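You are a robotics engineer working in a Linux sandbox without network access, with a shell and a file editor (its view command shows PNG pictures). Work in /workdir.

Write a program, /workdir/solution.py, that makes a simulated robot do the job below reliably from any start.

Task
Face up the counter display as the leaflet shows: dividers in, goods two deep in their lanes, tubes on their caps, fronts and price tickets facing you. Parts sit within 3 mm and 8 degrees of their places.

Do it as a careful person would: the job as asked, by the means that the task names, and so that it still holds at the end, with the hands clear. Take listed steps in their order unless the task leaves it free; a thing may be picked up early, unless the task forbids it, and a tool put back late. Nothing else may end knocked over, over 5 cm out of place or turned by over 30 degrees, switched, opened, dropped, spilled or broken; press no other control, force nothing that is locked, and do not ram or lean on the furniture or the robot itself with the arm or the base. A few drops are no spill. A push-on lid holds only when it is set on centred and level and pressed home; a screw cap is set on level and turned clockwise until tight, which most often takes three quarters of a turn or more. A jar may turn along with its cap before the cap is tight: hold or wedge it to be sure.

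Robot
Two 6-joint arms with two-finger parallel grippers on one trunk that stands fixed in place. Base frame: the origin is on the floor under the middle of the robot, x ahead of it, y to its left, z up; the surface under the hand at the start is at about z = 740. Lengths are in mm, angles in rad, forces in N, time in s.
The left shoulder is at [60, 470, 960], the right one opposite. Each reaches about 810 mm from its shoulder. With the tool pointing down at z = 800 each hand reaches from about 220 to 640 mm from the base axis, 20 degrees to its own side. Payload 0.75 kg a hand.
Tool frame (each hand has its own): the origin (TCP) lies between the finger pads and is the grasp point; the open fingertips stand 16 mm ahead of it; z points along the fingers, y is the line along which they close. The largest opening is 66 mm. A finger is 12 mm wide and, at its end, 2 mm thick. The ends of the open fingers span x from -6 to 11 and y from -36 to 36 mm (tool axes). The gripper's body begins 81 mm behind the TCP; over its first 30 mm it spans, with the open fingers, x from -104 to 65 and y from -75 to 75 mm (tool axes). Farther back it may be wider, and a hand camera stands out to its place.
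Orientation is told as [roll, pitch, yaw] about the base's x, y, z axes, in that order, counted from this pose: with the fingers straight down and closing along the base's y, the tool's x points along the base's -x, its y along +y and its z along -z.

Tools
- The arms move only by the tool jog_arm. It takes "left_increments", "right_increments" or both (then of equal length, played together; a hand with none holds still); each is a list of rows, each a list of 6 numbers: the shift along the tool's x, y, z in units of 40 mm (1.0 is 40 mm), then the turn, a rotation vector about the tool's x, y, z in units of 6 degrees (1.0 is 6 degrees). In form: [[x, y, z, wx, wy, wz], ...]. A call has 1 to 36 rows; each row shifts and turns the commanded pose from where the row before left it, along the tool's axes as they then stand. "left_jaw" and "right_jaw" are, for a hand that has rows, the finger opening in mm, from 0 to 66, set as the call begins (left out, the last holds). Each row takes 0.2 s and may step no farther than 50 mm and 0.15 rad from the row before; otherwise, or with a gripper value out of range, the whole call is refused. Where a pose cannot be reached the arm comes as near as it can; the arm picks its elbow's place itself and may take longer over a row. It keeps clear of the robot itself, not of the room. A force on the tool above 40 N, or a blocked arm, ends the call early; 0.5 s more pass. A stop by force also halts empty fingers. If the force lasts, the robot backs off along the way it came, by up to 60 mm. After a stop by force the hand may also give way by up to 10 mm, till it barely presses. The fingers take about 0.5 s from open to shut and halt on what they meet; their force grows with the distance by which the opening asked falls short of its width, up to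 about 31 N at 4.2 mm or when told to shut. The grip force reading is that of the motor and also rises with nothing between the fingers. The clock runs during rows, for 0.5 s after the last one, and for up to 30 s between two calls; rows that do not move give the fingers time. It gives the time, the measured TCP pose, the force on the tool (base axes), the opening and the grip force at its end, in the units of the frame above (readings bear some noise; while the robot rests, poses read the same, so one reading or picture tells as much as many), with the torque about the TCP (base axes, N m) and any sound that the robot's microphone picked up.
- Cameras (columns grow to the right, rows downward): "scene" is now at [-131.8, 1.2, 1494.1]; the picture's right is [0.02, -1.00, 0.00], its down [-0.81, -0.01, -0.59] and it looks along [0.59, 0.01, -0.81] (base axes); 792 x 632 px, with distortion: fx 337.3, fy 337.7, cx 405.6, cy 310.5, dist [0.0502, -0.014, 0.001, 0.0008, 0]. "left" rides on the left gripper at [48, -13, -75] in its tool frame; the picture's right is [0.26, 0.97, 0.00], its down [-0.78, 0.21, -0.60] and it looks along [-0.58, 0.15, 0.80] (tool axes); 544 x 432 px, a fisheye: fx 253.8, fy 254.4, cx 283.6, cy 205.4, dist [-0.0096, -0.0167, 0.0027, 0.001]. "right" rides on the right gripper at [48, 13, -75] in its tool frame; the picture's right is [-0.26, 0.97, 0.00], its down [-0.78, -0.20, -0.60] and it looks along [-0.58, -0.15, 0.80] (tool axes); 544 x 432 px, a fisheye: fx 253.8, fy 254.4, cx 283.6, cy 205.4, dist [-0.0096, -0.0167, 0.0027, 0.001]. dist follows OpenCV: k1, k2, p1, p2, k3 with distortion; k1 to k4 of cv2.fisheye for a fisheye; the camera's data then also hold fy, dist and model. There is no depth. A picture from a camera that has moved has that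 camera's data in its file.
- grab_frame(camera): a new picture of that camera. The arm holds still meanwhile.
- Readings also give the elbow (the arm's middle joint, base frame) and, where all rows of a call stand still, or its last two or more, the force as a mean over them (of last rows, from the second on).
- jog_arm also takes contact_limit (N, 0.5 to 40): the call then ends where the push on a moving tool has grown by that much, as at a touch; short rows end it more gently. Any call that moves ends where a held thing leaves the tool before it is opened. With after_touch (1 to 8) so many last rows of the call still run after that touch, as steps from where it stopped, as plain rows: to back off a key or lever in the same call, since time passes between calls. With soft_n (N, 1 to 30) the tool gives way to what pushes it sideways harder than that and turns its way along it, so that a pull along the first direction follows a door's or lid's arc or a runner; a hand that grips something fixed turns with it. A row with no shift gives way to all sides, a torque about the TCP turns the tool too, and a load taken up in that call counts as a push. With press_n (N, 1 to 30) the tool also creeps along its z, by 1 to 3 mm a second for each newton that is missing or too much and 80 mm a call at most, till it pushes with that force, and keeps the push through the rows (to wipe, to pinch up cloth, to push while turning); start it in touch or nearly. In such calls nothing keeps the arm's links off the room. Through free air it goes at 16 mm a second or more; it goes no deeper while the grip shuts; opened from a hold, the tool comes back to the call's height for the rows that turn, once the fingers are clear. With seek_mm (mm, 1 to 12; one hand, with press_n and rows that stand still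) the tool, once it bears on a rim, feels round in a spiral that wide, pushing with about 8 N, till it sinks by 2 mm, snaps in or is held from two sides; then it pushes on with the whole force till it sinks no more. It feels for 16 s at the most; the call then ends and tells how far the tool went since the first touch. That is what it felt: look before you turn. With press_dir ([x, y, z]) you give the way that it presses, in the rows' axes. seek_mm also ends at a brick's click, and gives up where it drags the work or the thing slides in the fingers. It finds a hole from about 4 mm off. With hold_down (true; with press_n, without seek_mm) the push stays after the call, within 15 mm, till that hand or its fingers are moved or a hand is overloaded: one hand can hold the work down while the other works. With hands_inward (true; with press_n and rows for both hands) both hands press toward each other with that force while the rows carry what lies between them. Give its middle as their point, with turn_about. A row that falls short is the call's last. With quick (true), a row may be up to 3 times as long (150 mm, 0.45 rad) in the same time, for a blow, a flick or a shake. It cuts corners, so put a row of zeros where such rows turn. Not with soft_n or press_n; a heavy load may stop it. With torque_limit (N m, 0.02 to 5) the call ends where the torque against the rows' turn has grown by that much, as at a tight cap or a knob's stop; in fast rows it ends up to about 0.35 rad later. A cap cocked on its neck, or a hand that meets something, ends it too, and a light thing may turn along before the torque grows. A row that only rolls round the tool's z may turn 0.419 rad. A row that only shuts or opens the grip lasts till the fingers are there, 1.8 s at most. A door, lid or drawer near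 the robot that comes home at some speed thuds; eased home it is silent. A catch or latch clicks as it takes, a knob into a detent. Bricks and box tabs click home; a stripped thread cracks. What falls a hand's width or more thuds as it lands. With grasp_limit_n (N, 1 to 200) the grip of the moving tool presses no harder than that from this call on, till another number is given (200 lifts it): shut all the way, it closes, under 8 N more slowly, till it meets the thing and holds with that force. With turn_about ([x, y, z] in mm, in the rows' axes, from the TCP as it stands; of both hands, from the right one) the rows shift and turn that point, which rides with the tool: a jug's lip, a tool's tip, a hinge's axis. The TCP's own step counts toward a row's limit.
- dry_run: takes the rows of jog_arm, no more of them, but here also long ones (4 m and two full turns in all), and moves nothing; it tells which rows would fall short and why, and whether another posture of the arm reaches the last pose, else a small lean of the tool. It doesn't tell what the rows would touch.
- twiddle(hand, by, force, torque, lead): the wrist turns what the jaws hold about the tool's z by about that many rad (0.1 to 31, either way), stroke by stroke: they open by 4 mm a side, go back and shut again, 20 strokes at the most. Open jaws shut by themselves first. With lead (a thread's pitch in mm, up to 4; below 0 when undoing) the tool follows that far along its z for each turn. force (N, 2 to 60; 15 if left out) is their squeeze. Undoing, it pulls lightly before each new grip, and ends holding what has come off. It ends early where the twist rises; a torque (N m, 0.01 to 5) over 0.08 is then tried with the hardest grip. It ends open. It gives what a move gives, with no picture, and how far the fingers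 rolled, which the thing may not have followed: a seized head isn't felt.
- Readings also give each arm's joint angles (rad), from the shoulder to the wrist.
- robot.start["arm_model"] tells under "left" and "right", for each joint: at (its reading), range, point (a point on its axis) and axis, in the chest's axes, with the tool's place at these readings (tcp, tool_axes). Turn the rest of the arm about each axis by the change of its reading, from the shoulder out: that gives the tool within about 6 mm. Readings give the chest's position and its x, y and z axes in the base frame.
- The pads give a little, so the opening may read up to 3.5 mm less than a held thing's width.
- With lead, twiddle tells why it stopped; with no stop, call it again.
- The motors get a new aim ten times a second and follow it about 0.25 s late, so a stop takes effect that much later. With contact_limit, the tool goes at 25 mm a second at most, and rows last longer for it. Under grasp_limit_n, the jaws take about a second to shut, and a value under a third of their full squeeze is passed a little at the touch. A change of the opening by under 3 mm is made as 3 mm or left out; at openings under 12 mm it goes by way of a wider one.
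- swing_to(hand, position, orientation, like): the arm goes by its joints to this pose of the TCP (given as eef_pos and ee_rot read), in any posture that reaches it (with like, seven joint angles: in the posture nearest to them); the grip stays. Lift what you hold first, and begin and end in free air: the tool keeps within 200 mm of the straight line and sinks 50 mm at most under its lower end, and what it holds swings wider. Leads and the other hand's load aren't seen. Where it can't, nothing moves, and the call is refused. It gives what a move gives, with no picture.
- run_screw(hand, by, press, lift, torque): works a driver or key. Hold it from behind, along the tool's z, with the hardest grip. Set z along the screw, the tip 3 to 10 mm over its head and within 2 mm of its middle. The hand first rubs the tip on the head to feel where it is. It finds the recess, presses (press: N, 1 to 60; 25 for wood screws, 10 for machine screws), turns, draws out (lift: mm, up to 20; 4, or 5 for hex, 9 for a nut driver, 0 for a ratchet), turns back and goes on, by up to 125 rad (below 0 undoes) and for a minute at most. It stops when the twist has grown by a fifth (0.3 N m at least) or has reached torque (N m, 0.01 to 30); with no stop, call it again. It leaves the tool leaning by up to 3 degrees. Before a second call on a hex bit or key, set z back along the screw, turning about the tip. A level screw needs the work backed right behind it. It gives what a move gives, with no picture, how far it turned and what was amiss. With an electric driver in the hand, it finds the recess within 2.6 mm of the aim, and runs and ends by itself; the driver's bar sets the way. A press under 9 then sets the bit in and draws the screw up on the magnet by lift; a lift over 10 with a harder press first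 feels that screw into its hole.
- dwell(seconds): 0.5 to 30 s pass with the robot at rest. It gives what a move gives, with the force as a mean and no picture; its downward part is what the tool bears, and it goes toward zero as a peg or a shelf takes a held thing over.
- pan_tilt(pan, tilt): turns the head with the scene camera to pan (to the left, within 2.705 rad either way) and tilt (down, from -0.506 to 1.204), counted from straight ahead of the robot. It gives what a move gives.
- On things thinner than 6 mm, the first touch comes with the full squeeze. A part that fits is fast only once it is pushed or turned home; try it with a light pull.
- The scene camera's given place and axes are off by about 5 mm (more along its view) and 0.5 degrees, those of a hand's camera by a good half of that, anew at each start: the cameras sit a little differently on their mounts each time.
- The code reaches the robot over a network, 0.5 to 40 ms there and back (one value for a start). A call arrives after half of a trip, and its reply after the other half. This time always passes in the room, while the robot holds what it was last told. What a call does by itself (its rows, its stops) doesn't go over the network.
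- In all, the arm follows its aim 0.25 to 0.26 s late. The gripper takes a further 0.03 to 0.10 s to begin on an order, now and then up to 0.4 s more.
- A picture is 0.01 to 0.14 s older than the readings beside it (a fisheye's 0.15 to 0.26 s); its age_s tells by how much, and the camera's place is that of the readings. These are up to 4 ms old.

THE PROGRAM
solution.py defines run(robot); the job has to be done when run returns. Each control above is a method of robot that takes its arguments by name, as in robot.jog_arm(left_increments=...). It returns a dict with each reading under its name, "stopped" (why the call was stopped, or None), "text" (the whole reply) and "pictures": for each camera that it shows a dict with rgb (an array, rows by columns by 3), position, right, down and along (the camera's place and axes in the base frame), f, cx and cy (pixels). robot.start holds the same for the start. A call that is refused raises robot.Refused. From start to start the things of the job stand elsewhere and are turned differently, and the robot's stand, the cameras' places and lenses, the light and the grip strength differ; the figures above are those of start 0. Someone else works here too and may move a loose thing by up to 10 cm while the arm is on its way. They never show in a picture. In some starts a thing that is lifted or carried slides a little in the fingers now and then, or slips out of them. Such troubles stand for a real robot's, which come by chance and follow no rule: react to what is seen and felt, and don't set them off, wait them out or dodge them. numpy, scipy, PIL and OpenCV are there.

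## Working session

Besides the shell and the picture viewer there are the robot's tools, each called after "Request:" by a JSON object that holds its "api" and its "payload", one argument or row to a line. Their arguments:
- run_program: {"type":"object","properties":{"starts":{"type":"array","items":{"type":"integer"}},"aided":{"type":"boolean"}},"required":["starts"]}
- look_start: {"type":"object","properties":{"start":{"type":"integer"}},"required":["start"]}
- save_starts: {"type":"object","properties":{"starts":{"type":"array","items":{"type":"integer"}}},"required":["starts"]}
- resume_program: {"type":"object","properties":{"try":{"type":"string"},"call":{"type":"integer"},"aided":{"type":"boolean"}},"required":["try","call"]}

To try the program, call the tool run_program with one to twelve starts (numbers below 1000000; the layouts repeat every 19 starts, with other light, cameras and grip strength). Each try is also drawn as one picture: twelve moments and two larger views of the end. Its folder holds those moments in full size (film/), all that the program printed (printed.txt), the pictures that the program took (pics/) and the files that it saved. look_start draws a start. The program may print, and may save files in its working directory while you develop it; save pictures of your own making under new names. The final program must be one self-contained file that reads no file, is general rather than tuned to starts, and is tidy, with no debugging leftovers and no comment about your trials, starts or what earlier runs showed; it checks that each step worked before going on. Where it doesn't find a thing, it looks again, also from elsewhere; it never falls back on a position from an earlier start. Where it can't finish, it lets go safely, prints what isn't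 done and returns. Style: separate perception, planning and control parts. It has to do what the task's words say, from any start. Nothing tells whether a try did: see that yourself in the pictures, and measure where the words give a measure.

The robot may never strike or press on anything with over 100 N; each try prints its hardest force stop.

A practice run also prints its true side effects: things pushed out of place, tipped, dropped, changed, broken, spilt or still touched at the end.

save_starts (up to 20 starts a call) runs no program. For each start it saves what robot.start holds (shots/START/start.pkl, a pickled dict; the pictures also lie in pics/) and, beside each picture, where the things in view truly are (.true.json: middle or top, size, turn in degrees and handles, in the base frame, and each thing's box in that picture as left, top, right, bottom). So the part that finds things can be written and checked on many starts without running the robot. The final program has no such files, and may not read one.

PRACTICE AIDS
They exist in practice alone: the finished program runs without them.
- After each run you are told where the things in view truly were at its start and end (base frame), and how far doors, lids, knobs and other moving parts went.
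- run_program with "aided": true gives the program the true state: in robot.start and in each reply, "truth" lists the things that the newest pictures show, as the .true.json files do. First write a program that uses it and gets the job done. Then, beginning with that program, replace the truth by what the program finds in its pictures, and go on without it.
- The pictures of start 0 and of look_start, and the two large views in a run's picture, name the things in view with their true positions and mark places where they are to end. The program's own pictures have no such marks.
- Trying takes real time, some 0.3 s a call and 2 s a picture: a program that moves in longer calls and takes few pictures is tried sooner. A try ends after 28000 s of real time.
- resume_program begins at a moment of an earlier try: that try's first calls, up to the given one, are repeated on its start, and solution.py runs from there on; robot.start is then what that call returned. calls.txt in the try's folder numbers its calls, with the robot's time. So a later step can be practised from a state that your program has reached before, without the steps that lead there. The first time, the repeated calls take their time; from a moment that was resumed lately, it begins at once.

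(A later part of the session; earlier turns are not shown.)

```bash
cd /workdir; cat src/c_vision.py src/d_finder.py
```

```text
# ======================================================================
# Perception: cameras and edge tracking
# ======================================================================

MODEL_ERROR = 0.4
OPPONENT = np.array([[1 / 3, 1 / 3, 1 / 3], [1.0, -1.0, 0.0], [0.6, 0.6, -1.2]], np.float32)


class View:
    """A picture with its lens and the pose of its camera."""

    def __init__(self, picture):
        self.rgb = picture["rgb"].astype(np.float32)
        self.fisheye = picture["model"] == "fisheye"
        self.focal = np.array([picture["f"], picture["fy"]])
        self.middle = np.array([picture["cx"], picture["cy"]])
        self.dist = np.array(picture["dist"], float)
        u, _, vt = np.linalg.svd(np.c_[picture["right"], picture["down"], picture["along"]])
        self.pose = pose(u @ vt, picture["position"])
        self.gain = np.ones(3)

    def distort(self, xy):
        k, r2 = self.dist, np.sum(xy * xy, -1, keepdims=True)
        if self.fisheye:
            return xy * (1 + r2 * (k[0] + r2 * (k[1] + r2 * (k[2] + r2 * k[3]))))
        r2 = np.minimum(r2, 3.0)
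        cross = 2 * xy[..., :1] * xy[..., 1:]
        return (xy * (1 + r2 * (k[0] + r2 * (k[1] + r2 * k[4])))
                + cross * k[[2, 3]] + (r2 + 2 * xy * xy) * k[[3, 2]])

    def pixels(self, points, camera=None):
        camera = self.pose if camera is None else camera
        local = (np.asarray(points, float) - camera[:3, 3]) @ camera[:3, :3]
        if self.fisheye:
            r = np.linalg.norm(local[..., :2], axis=-1, keepdims=True) + 1e-9
            xy = local[..., :2] / r * np.arctan2(r, local[..., 2:])
        else:
            xy = local[..., :2] / np.maximum(local[..., 2:], 1.0)
        return self.distort(xy) * self.focal + self.middle

    def rays(self, pixels):
        seen = (np.asarray(pixels, float) - self.middle) / self.focal
        xy = seen.copy()
        for _ in range(6):
            xy += seen - self.distort(xy)
        if self.fisheye:
            r = np.linalg.norm(xy, axis=-1, keepdims=True) + 1e-9
            local = np.concatenate([xy / r * np.sin(r), np.cos(r)], -1)
        else:
            local = unit(np.concatenate([xy, np.ones_like(xy[..., :1])], -1))
        return local @ self.pose[:3, :3].T

    def shows(self, pixels, margin=4):
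        size = np.array(self.rgb.shape[1::-1]) - 1
        inside = np.all((pixels > margin) & (pixels < size - margin), -1)
        if self.fisheye:
            inside &= np.linalg.norm(pixels - self.middle, axis=-1) < IMAGE_CIRCLE - margin
        return inside

    def sample(self, pixels):
        """Balanced colours at any array of pixel positions."""
        flat = np.asarray(pixels, np.float32).reshape(len(pixels), -1, 2)
        parts = [cv2.remap(self.rgb, flat[i:i + 30000], None, cv2.INTER_LINEAR, borderMode=cv2.BORDER_REPLICATE)
                 for i in range(0, len(flat), 30000)]
        return np.concatenate(parts).reshape(np.shape(pixels)[:-1] + (3,)) * self.gain.astype(np.float32)

    @cached_property
    def gradients(self):
        smooth = cv2.GaussianBlur(self.rgb, (0, 0), 1.5)
        return np.dstack([cv2.Sobel(smooth, -1, 1, 0), cv2.Sobel(smooth, -1, 0, 1)]) / 2

    def grid(self, step):
        rows, columns = np.mgrid[step // 2:self.rgb.shape[0]:step, step // 2:self.rgb.shape[1]:step]
        return np.stack([columns, rows], -1).astype(float)


def lit(paint, upward):
    """A paint's colour on faces whose normals point so far upward."""
    return paint * (0.6 + 0.4 * np.clip(upward, -0.5, 1))[..., None]


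def render(view, bodies, pixels):
    """Depth, expected colour and body index (-1 for none) at a list of pixels."""
    rays, eye = view.rays(pixels), view.pose[:3, 3]
    depth, colour = np.full(len(rays), np.inf), np.tile(WALL_COLOUR, (len(rays), 1))
    owner = np.full(len(rays), -1)
    for index, body in enumerate(bodies):
        rotation = body.pose[:3, :3]
        found, paint, normal = body.shape.cast((eye - body.pose[:3, 3]) @ rotation, rays @ rotation)
        nearer = found < depth
        depth[nearer], colour[nearer], owner[nearer] = found[nearer], lit(paint[nearer], normal[nearer] @ rotation[2]), index
    return depth, colour, owner


def balance(view, bodies):
    """Set the view's colour gains so that its light surfaces look as the models say."""
    pixels = view.grid(16).reshape(-1, 2)
    pixels = pixels[view.shows(pixels)]
    _, expected, owner = render(view, bodies, pixels)
    view.gain = np.ones(3)
    seen = view.sample(pixels) + 1
    light = (owner >= 0) & (expected.min(1) > 150) & (seen.min(1) > 50)
    if light.sum() > 8:
        view.gain = np.median(expected[light] / seen[light], 0)


@dataclass
class Edges:
    """Points on a body's visible edges, with the colour step expected across each."""
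    body: Body
    points: np.ndarray
    pixels: np.ndarray
    normals: np.ndarray
    steps: np.ndarray
    noise: np.ndarray
    found: np.ndarray = None
    weight: np.ndarray = None


def expected_edges(view, body, bodies, only_prints=False):
    """Sample the edges of one body that the view should show, but none with another body's edge close beside it."""
    eye, spacing = transform(inverse(body.pose), view.pose[:3, 3]), 2.5 if only_prints else 5.0
    ends = np.vstack([body.shape.marks] + [s.points[s.outline(eye)] for s in body.shape.solids if s.tracked and not only_prints])
    length = np.linalg.norm(np.diff(view.pixels(transform(body.pose, ends)), axis=1)[:, 0], axis=1)
    count = np.diff(np.floor(np.cumsum(np.r_[0, np.minimum(length, 700)]) / spacing)).astype(int)
    edge = np.repeat(np.arange(len(ends)), count)
    part = (np.arange(len(edge)) - np.repeat(np.cumsum(count) - count, count) + 0.5) / count[edge]
    run = ends[edge, 1] - ends[edge, 0]
    points = ends[edge, 0] + run * part[:, None]
    pixels = view.pixels(transform(body.pose, points))
    along = unit(view.pixels(transform(body.pose, points + 0.1 * unit(run))) - pixels)
    normals = along[:, ::-1] * [-1, 1]
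    index = np.flatnonzero(view.shows(pixels, 6))
    distance = np.linalg.norm(points[index] - eye, axis=1)
    beside = np.clip(3 * view.focal[0] / distance, 2, 7)
    offsets = np.array(np.broadcast_arrays(-1.2, 1.2, -0.05, 0.05, -beside, beside))
    depth, colour, owner = render(view, bodies, (pixels[index] + offsets[..., None] * normals[index]).reshape(-1, 2))
    depth, colour, own = depth.reshape(6, -1), colour.reshape(6, -1, 3) @ OPPONENT.T, owner.reshape(6, -1) == bodies.index(body)
    steps = colour[1] - colour[0]
    crisp = (np.linalg.norm(colour[3] - colour[2], axis=1) > 8) | (edge[index] < len(body.shape.marks))
    rivalled = (np.linalg.norm(colour[4:] - colour[:2], axis=2) > 18) & ~(own[4:] & own[:2])
    good = (crisp & ~rivalled.any(0) & (depth[2:4].max(0) > distance - 0.8) & (depth[:2].min(0) > distance - 25)
            & (np.linalg.norm(steps, axis=1) > 10))
    index = index[good]
    noise = np.hypot(1.0, MODEL_ERROR * view.focal[0] / distance[good])
    return Edges(body, points[index], pixels[index], normals[index], steps[good], noise)


def edge_response(view, edges, reach):
    """Offsets across the edges, and at each the strength of a colour step of the expected kind."""
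    offsets = np.arange(-int(2 * reach) - 3, int(2 * reach) + 4) / 2
    across = edges.pixels[:, None] + offsets[:, None] * edges.normals[:, None]
    along = edges.normals[:, None, ::-1] * [1, -1]
    profile = sum(view.sample(across + t * along) for t in (-2, -1, 0, 1, 2)) @ OPPONENT.T / 5
    step = profile[:, 4:] - profile[:, :-4]
    wanted = np.broadcast_to(edges.steps[:, None], step.shape).copy()
    unsure = np.abs(edges.steps[:, 0]) < 0.5 * np.linalg.norm(edges.steps[:, 1:], axis=1) + 30
    wanted[unsure, :, 0] = np.sign(step[unsure, :, 0]) * np.maximum(np.abs(wanted[unsure, :, 0]), 20)
    return offsets[2:-2], np.maximum(np.sum(step * unit(wanted), -1), 0)


def match_edges(view, edges, reach):
    """Find for each edge point the likeliest colour step within its reach."""
    if not len(edges.points):
        edges.found, edges.weight = edges.pixels, np.zeros(0)
        return
    offsets, strength = edge_response(view, edges, reach.max())
    inner = strength[:, 1:-1]
    enough = 0.35 * np.linalg.norm(edges.steps, axis=1, keepdims=True) + 6
    peak = (inner >= strength[:, :-2]) & (inner > strength[:, 2:])
    far = np.abs(offsets[1:-1]) / reach[:, None]
    merit = peak * (far <= 1) * np.tanh(inner / enough) * np.exp(-0.5 * far ** 2)
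    best, rows = merit.argmax(1) + 1, np.arange(len(merit))
    before, top, after = (strength[rows, best + k] for k in (-1, 0, 1))
    fine = np.clip(0.25 * (after - before) / (2 * top - before - after + 1e-6), -0.25, 0.25)
    edges.found = edges.pixels + (offsets[best] + fine)[:, None] * edges.normals
    edges.weight = (merit.max(1) > 0) * np.clip((top - 4) / enough[:, 0], 0, 1)


def edge_merit(view, pixels, normals, steps):
    """How well edges would lie on real ones, for each of several trial sets of their pixels."""
    at = np.clip(np.rint(pixels), 0, np.array(view.rgb.shape[1::-1]) - 1).astype(int)
    filters = ((normals[:, :, None] * (unit(steps) @ OPPONENT * view.gain)[:, None, :]).reshape(-1, 6)).astype(np.float32)
    strength = np.einsum("snk,nk->sn", view.gradients[at[..., 1], at[..., 0]], filters)
    size = np.linalg.norm(steps, axis=1)
    return np.clip(strength / (0.4 * size + 10), -0.3, 1) @ np.minimum(size, 60)


def print_evidence(view, body, bodies):
    """How much speaks for a body's prints being where they are expected; negative if they are not there."""
    edges = expected_edges(view, body, bodies, only_prints=True)
    shifts = corners((-1.5, 0, 1.5), (-1.5, 0, 1.5), (0,))[:, None, :2]
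    best = edge_merit(view, edges.pixels + shifts, edges.normals, edges.steps).max()
    return best - 0.5 * np.minimum(np.linalg.norm(edges.steps, axis=1), 60).sum()


def best_shift(view, edge_sets, reach):
    """The shift in the picture that lays the expected edges best on real ones."""
    shifts = np.stack(np.meshgrid(*[np.arange(-reach, reach + 1, 2.0)] * 2), -1).reshape(-1, 2)
    parts = [np.vstack([getattr(e, k) for e in edge_sets]) for k in ("pixels", "normals", "steps")]
    pixels, normals, steps = (part[::1 + len(part) // 300] for part in parts)
    merit = edge_merit(view, pixels + shifts[:, None], normals, steps)
    return shifts[np.argmax(merit * (1 - 0.15 * np.sum(shifts ** 2, 1) / reach ** 2))]


def likely_steps(view, edges, modes, count=4):
    """A few unlike mixes of some ways to move a body that lay its edges well on real ones, found by random trials."""
    body, keep = edges.body, slice(None, None, 1 + len(edges.points) // 200)
    steps = np.random.default_rng(0).uniform(-1, 1, (5000, 6)) @ modes.T
    poses = pose(Rotation.from_rotvec(steps[:, 3:]).as_matrix() @ body.local[:3, :3], body.local[:3, 3] + steps[:, :3])
    points = transform(body.pose @ inverse(body.local) @ poses, edges.points[keep])
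    merit = edge_merit(view, view.pixels(points), edges.normals[keep], edges.steps[keep])
    for _ in range(count):
        best = np.argmax(merit)
        merit[np.linalg.norm(points - points[best], axis=2).mean(1) < 3.5] = -np.inf
        yield steps[best]


@dataclass
class Fit:
    """What an alignment found: its unknowns, their covariance and how well each body fits."""
    x: np.ndarray
    covariance: np.ndarray
    support: dict
    count: dict


def align(sightings, place, covariance, search=0, doubts=(2.0, 1.0, 0.5, 0.2, 0.0)):
    """Fit unknowns x, of mean zero and the given covariance, so that the models' edges lie on the pictures'.

    sightings: (view, bodies to track, all bodies in that view) for each picture.
    place(x) sets the poses of the views and bodies. Each round looks for edges within so many standard
    deviations as its doubt says. With search, a shift of up to so many pixels is sought first.
    """
    prior, probe = np.linalg.inv(covariance), 1e-3 * np.sqrt(np.diag(covariance))
    x = np.zeros(len(prior))

    def across(values):
        place(values)
        return np.concatenate([np.sum(view.pixels(transform(e.body.pose, e.points)) * e.normals, 1) for view, e in sets])

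    for doubt in ((None,) if search else ()) + tuple(doubts):
        place(x)
        sets = [(view, expected_edges(view, body, bodies)) for view, tracked, bodies in sightings for body in tracked]
        ends = np.cumsum([len(e.points) for _, e in sets])[:-1]
        here = across(x)
        slopes = np.stack([(across(x + p * d) - here) / p for p, d in zip(probe, np.eye(len(x)))], 1)
        noise = np.concatenate([e.noise for _, e in sets])
        if doubt is None:
            reach = np.full(len(noise), 10.0)
            for view, _, _ in sightings:
                own = [e for v, e in sets if v is view]
                shift = best_shift(view, own, search)
                for edges in own:
                    edges.found, edges.weight = edges.pixels + shift, np.ones(len(edges.pixels))
        else:
            reach = 2 * noise + doubt * np.minimum(np.sqrt(np.sum(slopes @ covariance * slopes, 1)), 12)
            for (view, edges), part in zip(sets, np.split(reach, ends)):
                match_edges(view, edges, part)
        weight = np.concatenate([e.weight for _, e in sets])
        error = here - np.concatenate([np.sum(e.found * e.normals, 1) for _, e in sets])
        for width in (0.8, 0.6, 0.45, 0.35, 0.3):
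            trust = weight / (1 + (error / (width * reach)) ** 2) ** 2 / (0.6 * reach) ** 2
            information = slopes.T @ (slopes * trust[:, None]) + prior
            step = -np.linalg.solve(information, slopes.T @ (trust * error) + prior @ x)
            x, error = x + step, error + slopes @ step
    place(x)
    support, count = {}, {}
    for (_, edges), good in zip(sets, np.split(weight * (np.abs(error) < 1.2 * noise), ends)):
        support[edges.body] = support.get(edges.body, 0) + good.sum()
        count[edges.body] = count.get(edges.body, 0) + len(good)
    return Fit(x, np.linalg.inv(information), {b: support[b] / max(count[b], 1) for b in count}, count)


# ======================================================================
# Perception: finding things
# ======================================================================

CLEAR_LEAD, PRINT_LEAD = 3000.0, 400.0
CLOSE_RANGE, LOOKS_AROUND = 480.0, 4
SLIDING = np.array([1, 0, 1, 0, 1, 0])
SLOT_LEANS = np.arange(-20, 21, 5) * DEG
BARE_TABLE = Body(Shape([block((200, 1000), (-1000, 1000), (700, TABLE_Z), TABLE_COLOUR)]), pose())


def spot_grid(xs, ys, step):
    return corners(np.arange(xs[0], xs[1] + 1, step), np.arange(ys[0], ys[1] + 1, step), (0,))


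def facing_share(view, thing):
    """How squarely a camera looks at a thing's front or back: 1 from straight ahead, 0 from edge-on."""
    return abs(unit(transform(inverse(thing.pose), view.pose[:3, 3]) - thing.shape.centre)[0])


def print_lead(thing):
    """By how much their prints speak for the way round that goods are believed to be."""
    return thing.facing[0] - thing.facing[1:].max() if thing.kind in GOODS else np.inf


def is_sure(thing):
    """Whether a thing has been seen from close by, and no other way of turning it fits the pictures nearly as well."""
    if thing.missing or not thing.confirmed or print_lead(thing) < PRINT_LEAD:
        return False
    if thing.votes is None:
        return True
    count = len(thing.votes)
    rivals = np.abs(wrap(np.arange(count) - np.argmax(thing.votes), count)) > 2
    return thing.votes.max() - thing.votes[rivals].max() > CLEAR_LEAD


def is_doubtful(thing):
    """Whether looks from all sides have not borne out a find, so that the thing may well be elsewhere."""
    return thing.is_loose and not thing.confirmed and thing.looks >= LOOKS_AROUND


def bears_out(search, kind, at, rival=0.0):
    """Whether a thing found by its colours has room at that pose, and its edges show there, clearly better than a rival's."""
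    body = Thing(kind.shape, at, kind=kind)

    def place(x):
        body.local = nudged(at, x)
    fit = align([(search.view, [body], search.bodies + [body])], place, (4 * freedom(body) * [1, 1, 1, 1, 1, 2]) ** 2)
    return fit.support[body] >= max(FAIRLY_SEEN, rival + 0.15) and kind.cloud.clearance(body.pose, search.bodies, 5) > -5


class Finder:
    """Finds the display and the things in pictures, and notices when a thing is no longer where it was."""

    def __init__(self, scene):
        self.scene = scene

    def find_display(self, sense, view):
        """Look for the display, and the leaflet behind it, in a picture of the whole table."""
        scene = self.scene
        balance(view, [Body(TABLE, standing(380, 0, TABLE_Z))])
        spots = spot_grid((260, 520), (-460, 460), 20) + TABLE_Z * UP
        found = Search(view).against([BARE_TABLE]).locate(DISPLAY, spots, pose(turn_z(np.linspace(-0.3, 0.3, 7))), 20)
        scene.settle(scene.display, found.pose, 15)
        if found.quality < 2 or scene.observe(sense, view).get(scene.display, 0) < 0.6:
            return False
        spots = transform(scene.display.pose, spot_grid((340, 560), (-260, 260), 20))
        found = Search(view).against(scene.present()).locate(LEAFLET, spots, pose(turn_z(np.linspace(-0.45, 0.45, 15))), 20)
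        leaflet = Body(LEAFLET, found.pose)

        def place(x):
            leaflet.local = nudged(found.pose, x)
        align([(view, [leaflet], scene.present() + [leaflet])], place, np.diag((12 * RESTING * [1, 1, 1, 1, 1, 0.3]) ** 2))
        leaflet.hand_over(scene.display)
        scene.backdrop.append(leaflet)
        return True

    def look(self, sense, view, others=(), suspect=None, only=False, thorough=False):
        """Learn from a picture. Loose things that fit it badly are checked on; if thorough, all that are not sure.

        The suspect may have shifted more than usual; with only, no other thing is checked on.
        """
        scene, search = self.scene, Search(view)
        seen = scene.observe(sense, view, others)
        before = [(thing.local, thing.missing) for thing in scene.things]
        for thing in [suspect] if only else sorted(scene.things, key=lambda thing: thing.missing):
            around, support = scene.present(but=[thing]) + [sense.body, *others], seen.get(thing)
            if thing is suspect and seen.get(thing, 1) < PLAINLY_SEEN:
                support = self.refit(view, thing, around, support)
            if thing.is_loose and (seen.get(thing, 1) < WELL_SEEN and support < WELL_SEEN or thorough and not is_sure(thing)):
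                self.check(search.against(around), thing, support)
            elif thing is suspect and thing in seen and thing.place is thing.carrier is None and support < BARELY_SEEN:
                thing.missing, thing.looks = True, 0
            if thing.missing and (thorough or thing in seen) or thorough and is_doubtful(thing):
                (self.seek_ticket if thing.kind in TICKETS else self.seek)(search.against(around), thing)
        if any(thing.local is not local or thing.missing != missing for thing, (local, missing) in zip(scene.things, before)):
            seen = scene.observe(sense, view, others)
        for thing in scene.things:
            if view.fisheye and seen.get(thing, 0) >= FAIRLY_SEEN and np.linalg.norm(thing.centre - view.pose[:3, 3]) < CLOSE_RANGE:
                thing.confirmed |= seen[thing] >= WELL_SEEN
                thing.was_seen |= thing.confirmed
                if thing.carrier is None and print_lead(thing) < 6 * PRINT_LEAD:
                    self.face(view, thing, scene.present() + [sense.body, *others])
        return seen

    def refit(self, view, thing, around, support):
        """Fit a thing anew, up to a centimetre off or slid farther down in the fingers, and give its support.

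        It is believed there if that clearly betters the support that it has. A ticket seen edge-on would fit in many ways.
        """
        if thing.kind in TICKETS and facing_share(view, thing) < 0.5:
            return support
        origin, modes, bodies, fits = thing.local, freedom(thing), around + [thing], {}
        due = max(len(expected_edges(view, thing, bodies).points), 25)

        def fit_from(start, handicap):
            def place(x):
                thing.local = nudged(start, x)
            fit = align([(view, [thing], bodies)], place, 4 * modes @ modes.T)
            fits[fit.support[thing] * min(fit.count[thing] / due, 1) - handicap] = thing.local

        def fit_around(middle, ways):
            thing.local = middle
            for step in list(likely_steps(view, expected_edges(view, thing, bodies), 12 * modes * ways)):
                fit_from(nudged(middle, step), 0.11)

        fit_from(origin, 0)
        if thing.carrier is None:
            fit_around(origin, 1)
        elif not self.scene.is_near_grooves(thing):
            fit_around(origin, SLIDING)
            if max(support, *fits) < 0.6 and thing.kind not in TICKETS:
                fit_around(shifted(origin, -20 * thing.carrier.pose[2, :3]), SLIDING)
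        best, thing.local = max(fits), origin
        if best < max(support + 0.06, FAIRLY_SEEN):
            return support
        self.scene.settle(thing, fits[best], 2)
        return best

    @staticmethod
    def face(view, thing, bodies):
        """Weigh by its prints which way round a thing is, and believe it to be the likeliest way."""
        if facing_share(view, thing) < 0.3:
            return
        ways = thing.local @ thing.kind.twins[:len(thing.facing)]
        for index, way in enumerate(ways):
            thing.local = way
            thing.facing[index] += print_evidence(view, thing, bodies)
        best = np.argmax(thing.facing) if print_lead(thing) < -PRINT_LEAD / 2 else 0
        thing.local, thing.facing = ways[best], thing.facing[np.arange(len(ways)) ^ best]

    def adopt(self, thing, at, votes, spread=5.0):
        """Believe a thing to be where a search has found it, which a closer look has yet to confirm."""
        thing.missing, thing.confirmed, thing.place, thing.looks = False, False, None, 0
        self.scene.settle(thing, at, spread)
        thing.votes, thing.facing = votes, np.zeros(len(thing.stance))

    def check(self, search, thing, support):
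        """Weigh how a loose thing is turned and whether it was moved. support: how well its edges fit, if any show."""
        gain, shown, whole = search.score(thing.shape, thing.pose, 2500)
        if shown < 0.45 * whole or search.view.fisheye and np.linalg.norm(thing.centre - search.view.pose[:3, 3]) > 1.3 * CLOSE_RANGE:
            return
        span, looks = 24 if support is None or support < WELL_SEEN else 4, thing.looks
        found = search.locate(thing.shape, thing.spot + spot_grid((-span, span), (-span, span), 8), thing.stance, 8)
        moved = np.linalg.norm(transform(found.pose, thing.shape.centre) - thing.centre) > 10 or thing.turn_from(found.pose) > 0.4
        if (span > 4 and (moved or not thing.confirmed) and found.gains.max() > max(gain + CLEAR_LEAD, 0.5 * shown)
                and bears_out(search, thing.kind, found.pose, thing.confirmed * (support or 0))):
            self.adopt(thing, found.pose, found.gains.max(0))
        elif gain < 0.5 * shown and (not thing.confirmed if support is None else support < BARELY_SEEN):
            thing.missing, looks = True, 0
        elif thing.votes is not None:
            thing.votes = thing.votes + found.gains.max(0)
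            yaw = np.argmax(thing.votes)
            best = found.poses[np.argmax(found.gains[:, yaw]), yaw]
            if thing.turn_from(best) > 0.4:
                self.adopt(thing, best, thing.votes)
        thing.looks = looks

    def seek_ticket(self, search, thing):
        """Look for a ticket in the rack, and for a lost one also in its slot. It faces forward there, and may lean."""
        place = next(place for place in PLACES if place.kind is thing.kind)
        seats = self.scene.display.pose @ np.array([place.local, *standing(0, np.array(RACK_Y), RACK_Z)])
        seat, lean = (a.ravel() for a in np.meshgrid(np.arange(not thing.was_seen, len(seats)), SLOT_LEANS))
        poses = seats[seat] @ pose(turn_y(lean), 6 * UP) @ pose(None, -6 * UP)
        gains, shown, whole = search.score(thing.shape, poses, 2500)
        best = np.argmax(gains - 0.3 * CLEAR_LEAD * (lean != 0))
        if (gains[best] > 1.5 * shown[best] and shown[best] > 0.35 * whole[best]
                and facing_share(search.view, Body(thing.shape, seats[seat[best]])) > 0.35):
            self.adopt(thing, poses[best], None, 2 if lean[best] or not seat[best] else 1)
            thing.place = None if seat[best] else place

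    def seek(self, search, thing):
        """Look all over the table for a missing or doubtful thing. What has been seen and lost may have fallen over."""
        scene, shape, finds = self.scene, thing.shape, []
        spots = spot_grid((TABLE_X[0] + 12, 420), (TABLE_Y[0] + 12, TABLE_Y[1] - 12), 10)
        spots = transform(scene.display.pose, spots[DISPLAY.hull.distance(spots + 10 * UP) > 6])
        if not thing.missing:
            spots = spots[np.linalg.norm(spots - thing.spot, axis=1) > 60]
        for ways in thing.kind.stances[:None if thing.was_seen else 1]:
            middle = transform(ways[0, 0], shape.centre)
            at, shown = search.lookup(spots[:, None] + np.c_[[0.3, 1.0, 1.4, 1.7]] * middle)
            likely = spots[(search.surprise[at] * shown).max(1) > 3]
            for _ in range(3):
                found = search.locate(shape, likely, ways, 10) if len(likely) else None
                if found is None or found.quality < 1.5:
                    break
                if found.share > (0.35 if thing.missing else 0.55) and bears_out(search, thing.kind, found.pose):
                    finds.append(found)
                    break
                likely = likely[np.linalg.norm((likely - transform(found.pose, shape.centre))[:, :2], axis=1) > 40]
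        if finds:
            found = max(finds, key=lambda find: find.gains.max())
            self.adopt(thing, found.pose, found.gains.max(0))
```

```bash
cd /workdir; python dev/an42.py; cat dev/an35.py; grep -n "is_loose" -A3 src/b_things.py | head -20; grep -n "^DISPLAY\|^DECK\|^RACK\|^TABLE\|^PLACES" -A3 src/b_*.py | head -80
```

```text
6013 152
far
    0.00 150.00 n  298 mean [-0.01 -0.26] sd [0.65 0.54] q95 1.52
  150.00 200.00 n 1065 mean [-0.19 -0.09] sd [0.63 0.55] q95 1.53
  200.00 250.00 n 1147 mean [-0.23 -0.04] sd [0.77 0.62] q95 1.70
  250.00 300.00 n 1148 mean [-0.16 -0.01] sd [0.66 0.64] q95 1.68
  300.00 350.00 n 1073 mean [-0.2  -0.01] sd [0.74 0.67] q95 1.82
  350.00 400.00 n  635 mean [-0.07 -0.05] sd [0.65 0.69] q95 1.71
  400.00 500.00 n  505 mean [ 0.02 -0.01] sd [0.75 0.66] q95 1.73
sd
    0.00   0.50 n  237 mean [-0.2  -0.32] sd [0.44 0.44] q95 1.22
    0.50   0.60 n  452 mean [-0.16 -0.1 ] sd [0.48 0.49] q95 1.25
    0.60   0.70 n  589 mean [-0.11  0.  ] sd [0.53 0.49] q95 1.39
    0.70   0.80 n  442 mean [-0.16 -0.06] sd [0.62 0.6 ] q95 1.63
    0.80   1.00 n  957 mean [-0.12 -0.07] sd [0.58 0.59] q95 1.49
    1.00   1.30 n 1084 mean [-0.17 -0.02] sd [0.69 0.62] q95 1.67
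    1.30   1.60 n  622 mean [-0.23  0.02] sd [0.84 0.72] q95 1.95
    1.60   3.00 n 1415 mean [-0.13 -0.04] sd [0.88 0.74] q95 1.97
az
  -180.00 -100.00 n   28 mean [0.19 0.05] sd [0.5  0.58] q95 1.26
  -100.00 -60.00 n  156 mean [ 0.04 -0.17] sd [0.68 0.49] q95 1.44
  -60.00 -35.00 n  313 mean [-0.22 -0.24] sd [0.51 0.62] q95 1.61
  -35.00 -12.00 n  568 mean [-0.13 -0.31] sd [0.51 0.51] q95 1.38
  -12.00  12.00 n  560 mean [-0.11 -0.11] sd [0.49 0.43] q95 1.15
   12.00  35.00 n  617 mean [-0.14  0.08] sd [0.55 0.44] q95 1.28
   35.00  60.00 n  289 mean [-0.35  0.27] sd [0.51 0.58] q95 1.52
   60.00 100.00 n  115 mean [-0.12  0.07] sd [0.75 0.76] q95 1.88
  100.00 180.00 n   31 mean [ 0.5  -0.56] sd [0.44 0.36] q95 1.39
el
    0.00  20.00 n   22 mean [-0.56 -0.29] sd [0.72 0.7 ] q95 1.98
   20.00  30.00 n  132 mean [ 0.03 -0.17] sd [0.85 0.54] q95 1.90
   30.00  40.00 n  571 mean [-0.08 -0.13] sd [0.48 0.57] q95 1.36
   40.00  50.00 n 1039 mean [-0.25 -0.04] sd [0.5  0.56] q95 1.45
   50.00  60.00 n  498 mean [-0.18 -0.06] sd [0.53 0.51] q95 1.31
   60.00  70.00 n  208 mean [ 0.05 -0.14] sd [0.59 0.5 ] q95 1.46
   70.00  90.00 n  207 mean [ 0.06 -0.09] sd [0.54 0.52] q95 1.22
sup
    0.00   0.45 n   31 mean [-0.08 -0.14] sd [0.65 0.78] q95 2.04
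    0.45   0.55 n   72 mean [-0.03 -0.24] sd [0.52 0.56] q95 1.49
    0.55   0.65 n  301 mean [-0.05 -0.01] sd [0.63 0.59] q95 1.57
    0.65   0.75 n  624 mean [-0.16 -0.09] sd [0.56 0.57] q95 1.48
    0.75   0.85 n 1004 mean [-0.19 -0.07] sd [0.54 0.54] q95 1.38
    0.85   1.00 n  669 mean [-0.1 -0.1] sd [0.5 0.5] q95 1.34
dsup
    0.50   0.60 n   33 mean [-0.29 -0.28] sd [0.43 0.4 ] q95 1.07
    0.60   0.70 n  180 mean [-0.17 -0.11] sd [0.44 0.56] q95 1.38
    0.70   0.80 n  667 mean [-0.17 -0.12] sd [0.55 0.58] q95 1.47
    0.80   1.00 n 1795 mean [-0.13 -0.06] sd [0.56 0.54] q95 1.41
dcnt
    0.00 150.00 n   38 mean [-0.18  0.07] sd [0.5  0.53] q95 1.18
  150.00 250.00 n  174 mean [-0.08 -0.02] sd [0.54 0.52] q95 1.25
  250.00 350.00 n  721 mean [-0.08 -0.14] sd [0.61 0.53] q95 1.45
  350.00 500.00 n  989 mean [-0.19 -0.07] sd [0.53 0.58] q95 1.46
  500.00 2000.00 n  755 mean [-0.14 -0.06] sd [0.52 0.52] q95 1.36
back of lane 1 156 [-0.17 -0.15] [0.51 0.54]
back of lane 2 364 [-0.41  0.02] [0.53 0.66]
back of lane 3 368 [-0.02 -0.16] [0.46 0.51]
back of lane 4 268 [ 0.16 -0.02] [0.47 0.57]
front of lane 1 312 [-0.3  -0.16] [0.52 0.5 ]
front of lane 2 412 [-0.22 -0.16] [0.68 0.55]
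front of lane 3 464 [-0.22 -0.07] [0.47 0.53]
front of lane 4 333 [0.14 0.03] [0.43 0.45]
import glob,re,collections,sys,numpy as np
np.set_printoptions(precision=2,suppress=True)
R=collections.defaultdict(list)
for f in sorted(glob.glob('/workdir/runs/02[0-9]*/spy.txt')):
    t=open(f).read(); run=f.split('/')[-2]
    if 'CHECK step 4' not in t: continue
    cur={}; step=0; place=None; H=collections.defaultdict(dict)
    for l in t.split('\n'):
        m=re.match(r'HOP.*-> ((?:back|front) of lane \d)?',l)
        if m: place=m[1]
        m=re.match(r'  PLACED believed (\S+) (\S+) .*true (\S+) (\S+)',l)
        if m and place: H[place]={'put':np.array(m.groups(),float),'n':H[place].get('n',0)+1}
        m=re.match(r'  CHECK step (\d)',l)
        if m: step=int(m[1])
        m=re.match(r'    ((?:back|front) of lane \d) believed (\S+) (\S+) .*true (\S+) (\S+)',l)
        if m: H[m[1]]['end' if step==4 else 'check']=np.array(m.groups()[1:],float)
    for p,h in H.items():
        if all(k in h for k in ('put','check','end')): R[p].append((run,h))
for p in sorted(R):
    print(p,len(R[p]),'n %.2f'%np.mean([h['n'] for _,h in R[p]]),end=' ')
    for k in ('put','check','end'):
        e=np.array([h['end'][2:]-h[k][:2] for _,h in R[p]]); print('|',k,e.mean(0),e.std(0),end=' ')
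    print()
al=[h for p in R for _,h in R[p]]
c=np.array([np.linalg.norm(h['check'][:2]) for h in al]); tr=np.array([np.linalg.norm(h['end'][2:]) for h in al])
for lo,hi in ((0,1),(1,1.4),(1.4,1.7),(1.7,2),(2,3)): m=(c>=lo)&(c<hi); print(lo,hi,m.sum(),np.sort(tr[m])[-6:])
print()
for p in sorted(R):
    for run,h in R[p]:
        if np.linalg.norm(h['end'][2:])>=2.0: print(p,run,'n',h['n'],'put',h['put'],'check',h['check'],'end',h['end'])
330:        return self.is_loose and tilt_of(self.pose) > 1
331-
332-    @property
333:    def is_loose(self):
334-        """Whether it stands on the bare table, where anyone may move it."""
335-        return self.place is None and self.carrier is None and not self.missing and self.kind not in TICKETS
src/b_models.py:7:TABLE_Z = 740.0
src/b_models.py-8-IMAGE_CIRCLE = 274
src/b_models.py-9-WALL_COLOUR = np.array([150.0, 152.0, 148.0])
src/b_models.py:10:TABLE_COLOUR = (205, 195, 178)
src/b_models.py-11-BLACK = (62, 62, 60)
src/b_models.py-12-WIDE_OPEN = 66.0
src/b_models.py-13-SIDES = {"left": -1.0, "right": 1.0}
--
src/b_things.py:9:DECK_Z, GROOVE_Z, SLOT_Z = 30.0, 20.0, 18.0
src/b_things.py:10:RACK_TOP, RACK_Z = 16.0, 4.0
src/b_things.py-11-TICKET_PINCH_Z = 40.0
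src/b_things.py-12-YAWS = np.arange(24) * 15 * DEG
src/b_things.py-13-SLOT_X, GROOVE_X, FRONT_ROW_X, BACK_ROW_X = 81.5, 168.0, 136.8, 193.7
--
src/b_things.py:16:RACK_Y = (127.5, 42.5, -42.5, -127.5)
src/b_things.py:17:TABLE_X, TABLE_Y = (-128.0, 620.0), (-650.0, 650.0)
src/b_things.py-18-
src/b_things.py-19-
src/b_things.py-20-def slotted(xs, half_width, zs, colour, slot_xs, slot_ys, half_length):
--
src/b_things.py:45:DISPLAY = display_shape()
src/b_things.py:46:TABLE = Shape([block(TABLE_X, TABLE_Y, (-1, 0), TABLE_COLOUR, False)], [block(TABLE_X, TABLE_Y, (-60, 0))])
src/b_things.py-47-CARTONS = Shape([block((462, 620), (side * 255, side * 610), (0, 290), (235, 185, 135), False) for side in (-1, 1)], motley=True)
src/b_things.py-48-LEAFLET = Shape([Solid([(x + dx, y, z) for x, z in ((-94, 0), (52, 265)) for dx in (0, 2) for y in (-210, 210)], (300, 300, 297))],
src/b_things.py-49-                [Solid([(x, y, z) for x, z in ((-98, 0), (98, 0), (45, 268), (60, 268)) for y in (-213, 213)])], motley=True)
--
src/b_things.py:286:PLACES = ([Place(f"groove {n}", DIVIDER, standing(GROOVE_X, y, GROOVE_Z), 1, 38, DECK_Z - GROOVE_Z) for n, y in enumerate(GROOVE_Y, 1)]
src/b_things.py-287-          + [Place(f"{row} of lane {n}", kind, standing(x, y, DECK_Z), step, 56, 0, setback)
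src/b_things.py-288-             for row, x, step, setback in (("back", BACK_ROW_X, 2, 0), ("front", FRONT_ROW_X, 3, 3))
src/b_things.py-289-             for n, (kind, y) in enumerate(zip(GOODS, LANE_Y), 1)]
```

```bash
cd /workdir; cat src/b_things.py
```

```text
# ======================================================================
# Models: the display and the things that go into it
# ======================================================================
# The display's frame lies on the table under the middle of the ticket rack, x toward the back.
# A thing's frame lies in the middle of its foot, and its front faces -x.

DECK_Z, GROOVE_Z, SLOT_Z = 30.0, 20.0, 18.0
RACK_TOP, RACK_Z = 16.0, 4.0
TICKET_PINCH_Z = 40.0
YAWS = np.arange(24) * 15 * DEG
SLOT_X, GROOVE_X, FRONT_ROW_X, BACK_ROW_X = 81.5, 168.0, 136.8, 193.7
LANE_Y = (120.0, 40.0, -40.0, -120.0)
GROOVE_Y = (80.0, 0.0, -80.0)
RACK_Y = (127.5, 42.5, -42.5, -127.5)
TABLE_X, TABLE_Y = (-128.0, 620.0), (-650.0, 650.0)


def slotted(xs, half_width, zs, colour, slot_xs, slot_ys, half_length):
    """A plate with a row of slots through it."""
    cuts = sorted([-half_width, half_width] + [y + s * half_length for y in slot_ys for s in (-1, 1)])
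    return ([block(ends, (-half_width, half_width), zs, colour) for ends in zip(xs, slot_xs)]
            + [block(slot_xs, ys, zs, colour) for ys in zip(cuts[::2], cuts[1::2])])


def display_shape():
    deck, wall, rack, width = (190, 193, 198), (143, 146, 150), (132, 136, 140), (-165.8, 165.8)
    solids = slotted((106.5, 227.8), 165.8, (0, 29.7), deck, (111.0, 224.0), GROOVE_Y, 9.25)
    solids += slotted((72.2, 106.5), 165.8, (0, 29.7), deck, (77.9, 85.1), LANE_Y, 36.3)
    solids += slotted((-13.9, 13.9), 170.4, (0, 15.9), rack, (-4.5, 4.5), RACK_Y, 37.3)
    solids += [block((109, 226), (-100, 100), (0, 19.6), (157, 161, 167)),
               block((76, 88), (-160, 160), (0, SLOT_Z), (140, 142, 150), False),
               block((-12.2, 12.2), (-192.7, 192.7), (0, 1.5), rack)]
    walls = [block((227.8, 232.7), width, (0, 99.0), wall), block((105.5, 108.25), width, (29.7, 44.9), (188, 203, 213))]
    walls += [block((108.25, 227.8), (162.3 * side, 165.8 * side), (29.7, 74.2), wall) for side in (-1, 1)]
    for y, ink in zip(LANE_Y, [(286, 172, 124), (120, 138, 202), (295, 300, 300), (135, 183, 148)]):
        solids += [block((227.5, 227.8), (y - 37, y + 37), (74.4, 94.5), ink),
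                   block((72.0, 72.2), (y - 37, y + 37), (4.8, 24.8), 0.85 * np.array(ink))]
    hull = [block((72.2, 232.7), width, (0, DECK_Z)), block((-14, 14), (-171, 171), (0, RACK_TOP)),
            block((-13, 13), (-194, 194), (0, 3)), block((165, 191), (-190, 190), (0, 3))]
    return Shape(solids + walls, hull + walls)


DISPLAY = display_shape()
TABLE = Shape([block(TABLE_X, TABLE_Y, (-1, 0), TABLE_COLOUR, False)], [block(TABLE_X, TABLE_Y, (-60, 0))])
CARTONS = Shape([block((462, 620), (side * 255, side * 610), (0, 290), (235, 185, 135), False) for side in (-1, 1)], motley=True)
LEAFLET = Shape([Solid([(x + dx, y, z) for x, z in ((-94, 0), (52, 265)) for dx in (0, 2) for y in (-210, 210)], (300, 300, 297))],
                [Solid([(x, y, z) for x, z in ((-98, 0), (98, 0), (45, 268), (60, 268)) for y in (-213, 213)])], motley=True)


def sunk_depth(point):
    """How deep a point of the display's frame lies under the top of the deck or the rack."""
    depth = DISPLAY.hull.cast(point + 40 * UP, -UP[None])[0][0]
    return 40 - depth if depth < 38 else 0.0


def rectangle(half_width, low, high):
    return np.array([(-half_width, low), (half_width, low), (half_width, high), (-half_width, high)], float)


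def ellipse(half_width, low, high, count=32):
    angle = np.arange(count) * 2 * np.pi / count
    return np.c_[half_width * np.cos(angle), (low + high) / 2 + (high - low) / 2 * np.sin(angle)]


def lotus(half_width, low, high):
    half = np.array([(0, 0.04), (0.4, 0), (0.7, 0.08), (0.9, 0.27), (1, 0.52), (0.68, 0.55), (0.62, 0.86), (0.24, 0.78)])
    return np.vstack([half, [(0, 1)], half[:0:-1] * [-1, 1]]) * [half_width, high - low] + [0, low]


def painter(colour, front, back):
    """A colour function from a ground colour and each face's prints, as (outline in y and z, ink)."""
    sheets = np.full((2, 840, 320, 3), colour, np.float32)
    for sheet, prints in zip(sheets, (front, back)):
        for outline, ink in prints:
            cv2.fillPoly(sheet, [np.rint((outline + [40, 0]) * 4).astype(np.int32)], tuple(map(float, ink)))

    def paint(points):
        column, row = np.clip(np.rint((points[:, 1:] + [40, 0]) * 4), 0, [319, 839]).astype(int).T
        return sheets[(points[:, 0] > 0).astype(int), row, column]
    return paint


def printed_line(outline, depth):
    """A closed outline in y and z laid on the surface x = depth(y, z)."""
    ends = zip(outline, np.roll(outline, -1, 0))
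    flat = np.vstack([np.linspace(a, b, 2 + int(np.linalg.norm(b - a) / 6))[:-1] for a, b in ends] + [outline[:1]])
    return np.c_[np.broadcast_to(depth(*flat.T), len(flat)), flat]


def tube_section(z, width, height):
    """Half the width and half the thickness of a tube at a height."""
    rise = np.clip((z - 24) / (height - 31), 0, 1)
    return 22 + (width / 2 - 22) * rise ** 1.08, 22 - 21 * rise ** 1.85


def tube_shape(width, height, colour, cap, accent, label):
    def rings(levels, count):
        angle = np.arange(count) * 2 * np.pi / count
        wide, thick = tube_section(np.array(levels)[:, None], width, height)
        return np.stack(np.broadcast_arrays(thick * np.cos(angle), wide * np.sin(angle), np.c_[levels]), -1).reshape(-1, 3)

    def depth(y, z):
        wide, thick = tube_section(z, width, height)
        return thick * np.sqrt(np.maximum(1 - (y / wide) ** 2, 0))

    def up(*parts):
        return 24 + (height - 24) * np.array(parts)

    band = (rectangle(40, 0, *up(0.098)), accent)
    oval, leaf = ellipse(0.345 * width, *up(0.276, 0.746)), lotus(0.106 * (height - 24), *up(0.752, 0.885))
    panel, code = rectangle(width / 3, *up(0.115, 0.905)), rectangle(14, *up(0.15, 0.25))
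    rim, name, text = ellipse(0.345 * width + 0.6, *up(0.272, 0.75)), rectangle(18, *up(0.49, 0.56)), rectangle(17, *up(0.29, 0.88))
    paint = painter(colour, [band, (rim, accent), (oval, label), (name, 0.72 * np.array(label)), (leaf, accent)],
                    [band, (panel, label), (text, 0.92 * np.array(label)), (code, (205, 200, 190))])
    crimp = corners((-1.2, 1.2), (-width / 2, width / 2), (height - 7, height))
    solids = [Solid(np.vstack([rings([0.0], 24) * [0.97, 0.97, 1], rings([2.0, 24.0], 24)]), cap),
              Solid(rings(np.linspace(24, height - 7, 8), 24), paint),
              Solid(np.vstack([crimp, corners((-1.2, 1.2), (-20, 20), (height - 40,))]), colour)]
    hull = Solid(np.vstack([rings(np.r_[0, up(0.2, 0.5, 0.75)], 12) * [1.04, 1.01, 1], crimp]))
    marks = [printed_line(outline, lambda y, z: -depth(y, z)) for outline in (oval, leaf)]
    marks += [printed_line(outline, depth) for outline in (panel, code)]
    return Shape(solids, [hull], marks)


def box_shape():
    leaf, code = lotus(18.5, 68, 93), rectangle(18, 14, 35)
    paint = painter((122, 169, 120), [(leaf, (210, 233, 186))], [(code, (203, 205, 186))])
    marks = [printed_line(leaf, lambda y, z: -22), printed_line(code, lambda y, z: 22)]
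    return Shape([block((-22, 22), (-25, 25), (0, 135), paint)], marks=marks)


def divider_shape():
    blade = [(end * (43.5 + 11.5 * np.cos(a)), y, 43.5 + 11.5 * np.sin(a))
             for end in (1, -1) for a in np.linspace(0, np.pi / 2, 5) for y in (-1.9, 1.9)]
    colour = (85, 83, 80)
    return Shape([block((-55, 55), (-7.9, 7.9), (0, 10), colour),
                  Solid(np.vstack([blade, corners((-55, 55), (-1.9, 1.9), (4,))]), colour)])


def ticket_shape(colour):
    """The screen stands out against a coloured frame; on a white ticket only the price and the code do."""
    screen, price, code = rectangle(29, 16, 44), rectangle(13, 27, 35.5) + (5.8, 0), rectangle(5.7, 25.5, 37.5) - (20.7, 0)
    prints = [(screen, (200, 198, 182))] if np.ptp(colour) > 30 else [(outline, (170, 168, 155)) for outline in (price, code)]
    return Shape([block((-2.5, 2.5), (-35, 35), (0, 52), painter(colour, prints, []))],
                 marks=[printed_line(outline, lambda y, z: -2.5) for outline, _ in prints])


@dataclass
class Grasp:
    """A tool pose in a thing's frame, with the finger gap around the thing and on it.

    A grasp that steers may be begun at an angle: closing the fingers turns the thing into line.
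    """
    pose: np.ndarray
    gap: float
    width: float
    cost: float
    steers: bool = False


def grasps_at(point, azimuths, tilts, gap, width, cost=0.0, steers=False):
    """Grasps with the fingers closing level; the tool leans toward an azimuth, camera uppermost."""
    return [Grasp(pose(turn_z(a * DEG) @ turn_y(-t * DEG) @ turn_x(np.pi), point), gap, width,
                  cost + (t < 0) * 0.4 + abs(wrap(a, 90)) / 60, steers)
            for a in azimuths for t in tilts]


def drawn_back(distance, grasps):
    """The same grasps, so much nearer to the fingertips."""
    return [replace(g, pose=g.pose @ pose(None, (0, 0, -distance))) for g in grasps]


def tube_grasps(width, height):
    wide, thick = tube_section(92, width, height)
    body = [g for a in range(0, 360, 15) for g in grasps_at(
        (0, 0, 92), (a,), (56, 62, 68, 75, 82), WIDE_OPEN, 2 * np.hypot(wide * np.cos(a * DEG), thick * np.sin(a * DEG)))]
    return (body + drawn_back(8, grasps_at((0, 0, 76), (0, 180), (62, 74, 86), WIDE_OPEN, 51, 1.5))
            + grasps_at((0, 0, height + 1), (90, -90), (-25, -12, 0, 12, 25), 28, 6, 0.5, True)
            + drawn_back(7, grasps_at((0, 0, height - 9.5), (90, -90), (38, 50, 62, 74, 86), 28, 6, 1.3, True)))


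def box_grasps():
    tilts = (-25, -12, 0, 12, 25, 38, 50, 62, 74, 86)
    return [g for z, some, cost in ((116, tilts, 0), (80, tilts[-3:], 1.5)) for g in
            grasps_at((0, 0, z), (0, 180), some, WIDE_OPEN, 50, cost) + grasps_at((0, 0, z), (90, -90), some, 62, 44, cost + 0.2)]


def cross_grasps(height, azimuths, width):
    """Grasps across goods that lie on the table, leaning along them either way, with the camera on either side."""
    grasps = drawn_back(8, grasps_at((0, 0, height), azimuths, range(42, 150, 17), WIDE_OPEN, width, ((height - 70) / 25) ** 2))
    return [replace(g, pose=g.pose @ pose(turn_z(roll)), cost=g.cost + g.pose[2, 2] ** 2) for g in grasps for roll in (0, np.pi)]


def divider_grasps():
    return [g for x in (0, -20, 20, -38, 38) for g in grasps_at((x, 0, 47), (0, 180), (-20, 0, 15, 30, 42, 54), 28, 3.8, (x / 30) ** 2)]


def ticket_grasps():
    """Grasps of the top edge with just the fingertips."""
    return drawn_back(16, [g for y in (0, -18, 18) for tilt in range(-48, 49, 12)
                           for g in grasps_at((0, y, TICKET_PINCH_Z), (90, -90), (tilt,), 20, 5, abs(y) / 30 + (tilt / 40) ** 2)])


@dataclass(eq=False)
class Kind:
    """A sort of thing: its looks, how to take it, its mass in kg and the turn after which it looks the same.

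    sides are the rotations in which it comes to lie when it falls over, and cross_grasps how it is taken then.
    """
    name: str
    shape: Shape
    grasps: list
    mass: float
    sides: tuple = ()
    cross_grasps: list = None
    period: float = 2 * np.pi
    round: bool = False

    @cached_property
    def fallen(self):
        return replace(self, grasps=self.cross_grasps)

    @cached_property
    def twins(self):
        """The ways round that only its prints tell apart: two, and for a plain block two more on its head."""
        signs = [(1, 1, 1), (-1, -1, 1), (1, -1, -1), (-1, 1, -1)][:4 if len(self.shape.solids) == 1 else 2]
        return np.array([pose(np.diag(sign), self.shape.centre - sign * self.shape.centre) for sign in signs])

    @cached_property
    def stances(self):
        """Trial poses on a spot, by twin and yaw: first upright, then lying on each of its sides."""
        rests = [pose(side, -np.r_[(side @ self.shape.centre)[:2], (self.shape.points @ side[2]).min()]) for side in self.sides]
        turns = pose(turn_z(YAWS))
        return [turns[:12] @ self.twins[:2, None]] + [turns[:48 // len(self.twins)] @ rest @ self.twins[:, None] for rest in rests]

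    @cached_property
    def cloud(self):
        return Cloud(np.vstack([solid.surface(7) for solid in self.shape.hull.solids]))

    @cached_property
    def tools(self):
        return np.array([grasp.pose for grasp in self.grasps])


def tube(name, width, height, mass, *colours):
    body = Body(tube_shape(width, height, *colours), pose())
    across = [g for z, rolls in ((15, (-10, 0, 10)), (45, (-10, 0, 10)), (70, (-10, 0, 10)), (92, (0,)))
              for g in cross_grasps(z, np.add.outer((0, 180), rolls).flat, 2 * tube_section(z, width, height)[0])]
    grasps, across = ([g for g in some if min(hand_cloud(hand, g.gap).clearance(g.pose, [body], 5) for hand in SIDES) > 3]
                      for some in (tube_grasps(width, height), across))
    return Kind(f"{name} tube", body.shape, grasps, mass, (turn_y(94.5 * DEG),), across, round=True)


def box(name, mass):
    across = [g for z in (30, 67, 110) for g in cross_grasps(z, (0, 180), 50) + cross_grasps(z, (90, -90), 44)]
    return Kind(name, box_shape(), box_grasps(), mass, (turn_y(90 * DEG), turn_x(90 * DEG)), across)


DIVIDER = Kind("lane divider", divider_shape(), divider_grasps(), 0.03, period=np.pi)
GOODS = (tube("orange", 67, 190, 0.1, (276, 150, 78), (105, 115, 93), (105, 125, 98), (284, 264, 228)),
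         tube("navy", 70, 200, 0.1, (88, 95, 130), (195, 143, 120), (235, 175, 155), (269, 260, 250)),
         tube("white", 66, 170, 0.1, (282, 282, 266), (123, 100, 78), (140, 180, 120), (246, 262, 229)),
         box("green serum box", 0.1))
TICKETS = tuple(Kind(f"{name} price ticket", ticket_shape(colour), ticket_grasps(), 0.02) for name, colour in
                [("orange", (245, 150, 100)), ("blue", (88, 102, 165)), ("white", (225, 223, 212)), ("green", (110, 158, 120))])
STOCK = TICKETS + 2 * (GOODS[0], GOODS[1], GOODS[3]) + 3 * (DIVIDER,) + 2 * (GOODS[2],)


@dataclass(eq=False)
class Place:
    """Where a kind of thing belongs, in which step, from how high it is lowered there and how deep it sinks.

    It is lowered by setback behind its place, which keeps the front row off the display's lip.
    """
    name: str
    kind: Kind
    local: np.ndarray
    step: int
    lift: float
    depth: float = 0.0
    setback: float = 0.0


PLACES = ([Place(f"groove {n}", DIVIDER, standing(GROOVE_X, y, GROOVE_Z), 1, 38, DECK_Z - GROOVE_Z) for n, y in enumerate(GROOVE_Y, 1)]
          + [Place(f"{row} of lane {n}", kind, standing(x, y, DECK_Z), step, 56, 0, setback)
             for row, x, step, setback in (("back", BACK_ROW_X, 2, 0), ("front", FRONT_ROW_X, 3, 3))
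             for n, (kind, y) in enumerate(zip(GOODS, LANE_Y), 1)]
          + [Place(f"slot {n}", kind, standing(SLOT_X, y, SLOT_Z), 4, 30, DECK_Z - SLOT_Z) for n, (kind, y) in enumerate(zip(TICKETS, LANE_Y), 1)])


@dataclass(eq=False)
class Thing(Body):
    """One of the things of the job; place is set once it has been put there.

    A missing thing keeps the pose at which it was last seen. votes is the pictures' evidence for each trial yaw of
    its stance, and facing that for each of its twins; confirmed tells that a hand's camera has seen it well where
    it is now, and was_seen that one ever has; looks counts the pictures taken to make sure of it.
    """
    kind: Kind = None
    place: Place = None
    missing: bool = False
    votes: np.ndarray = None
    facing: np.ndarray = None
    confirmed: bool = False
    was_seen: bool = False
    looks: int = 0

    @property
    def stance(self):
        """The trial poses of the way in which it stands or lies."""
        return max(self.kind.stances, key=lambda ways: abs(ways[0, 0, 2, :3] @ self.pose[2, :3]))

    @property
    def spot(self):
        """The point of the ground under its middle."""
        return np.r_[self.centre[:2], transform(self.pose, self.shape.points)[:, 2].min()]

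    def turn_from(self, other):
        """By what angle it is turned from another pose, whichever way round."""
        return np.linalg.norm(turn_vector((inverse(other) @ self.pose @ self.kind.twins)[:, :3, :3]), axis=1).min()

    def doubt(self):
        """Have it looked for anew: a ticket in all the slots, anything else where it was."""
        self.place, self.confirmed, self.looks, self.missing = None, False, 0, self.kind in TICKETS

    @property
    def has_fallen(self):
        return self.is_loose and tilt_of(self.pose) > 1

    @property
    def is_loose(self):
        """Whether it stands on the bare table, where anyone may move it."""
        return self.place is None and self.carrier is None and not self.missing and self.kind not in TICKETS
```

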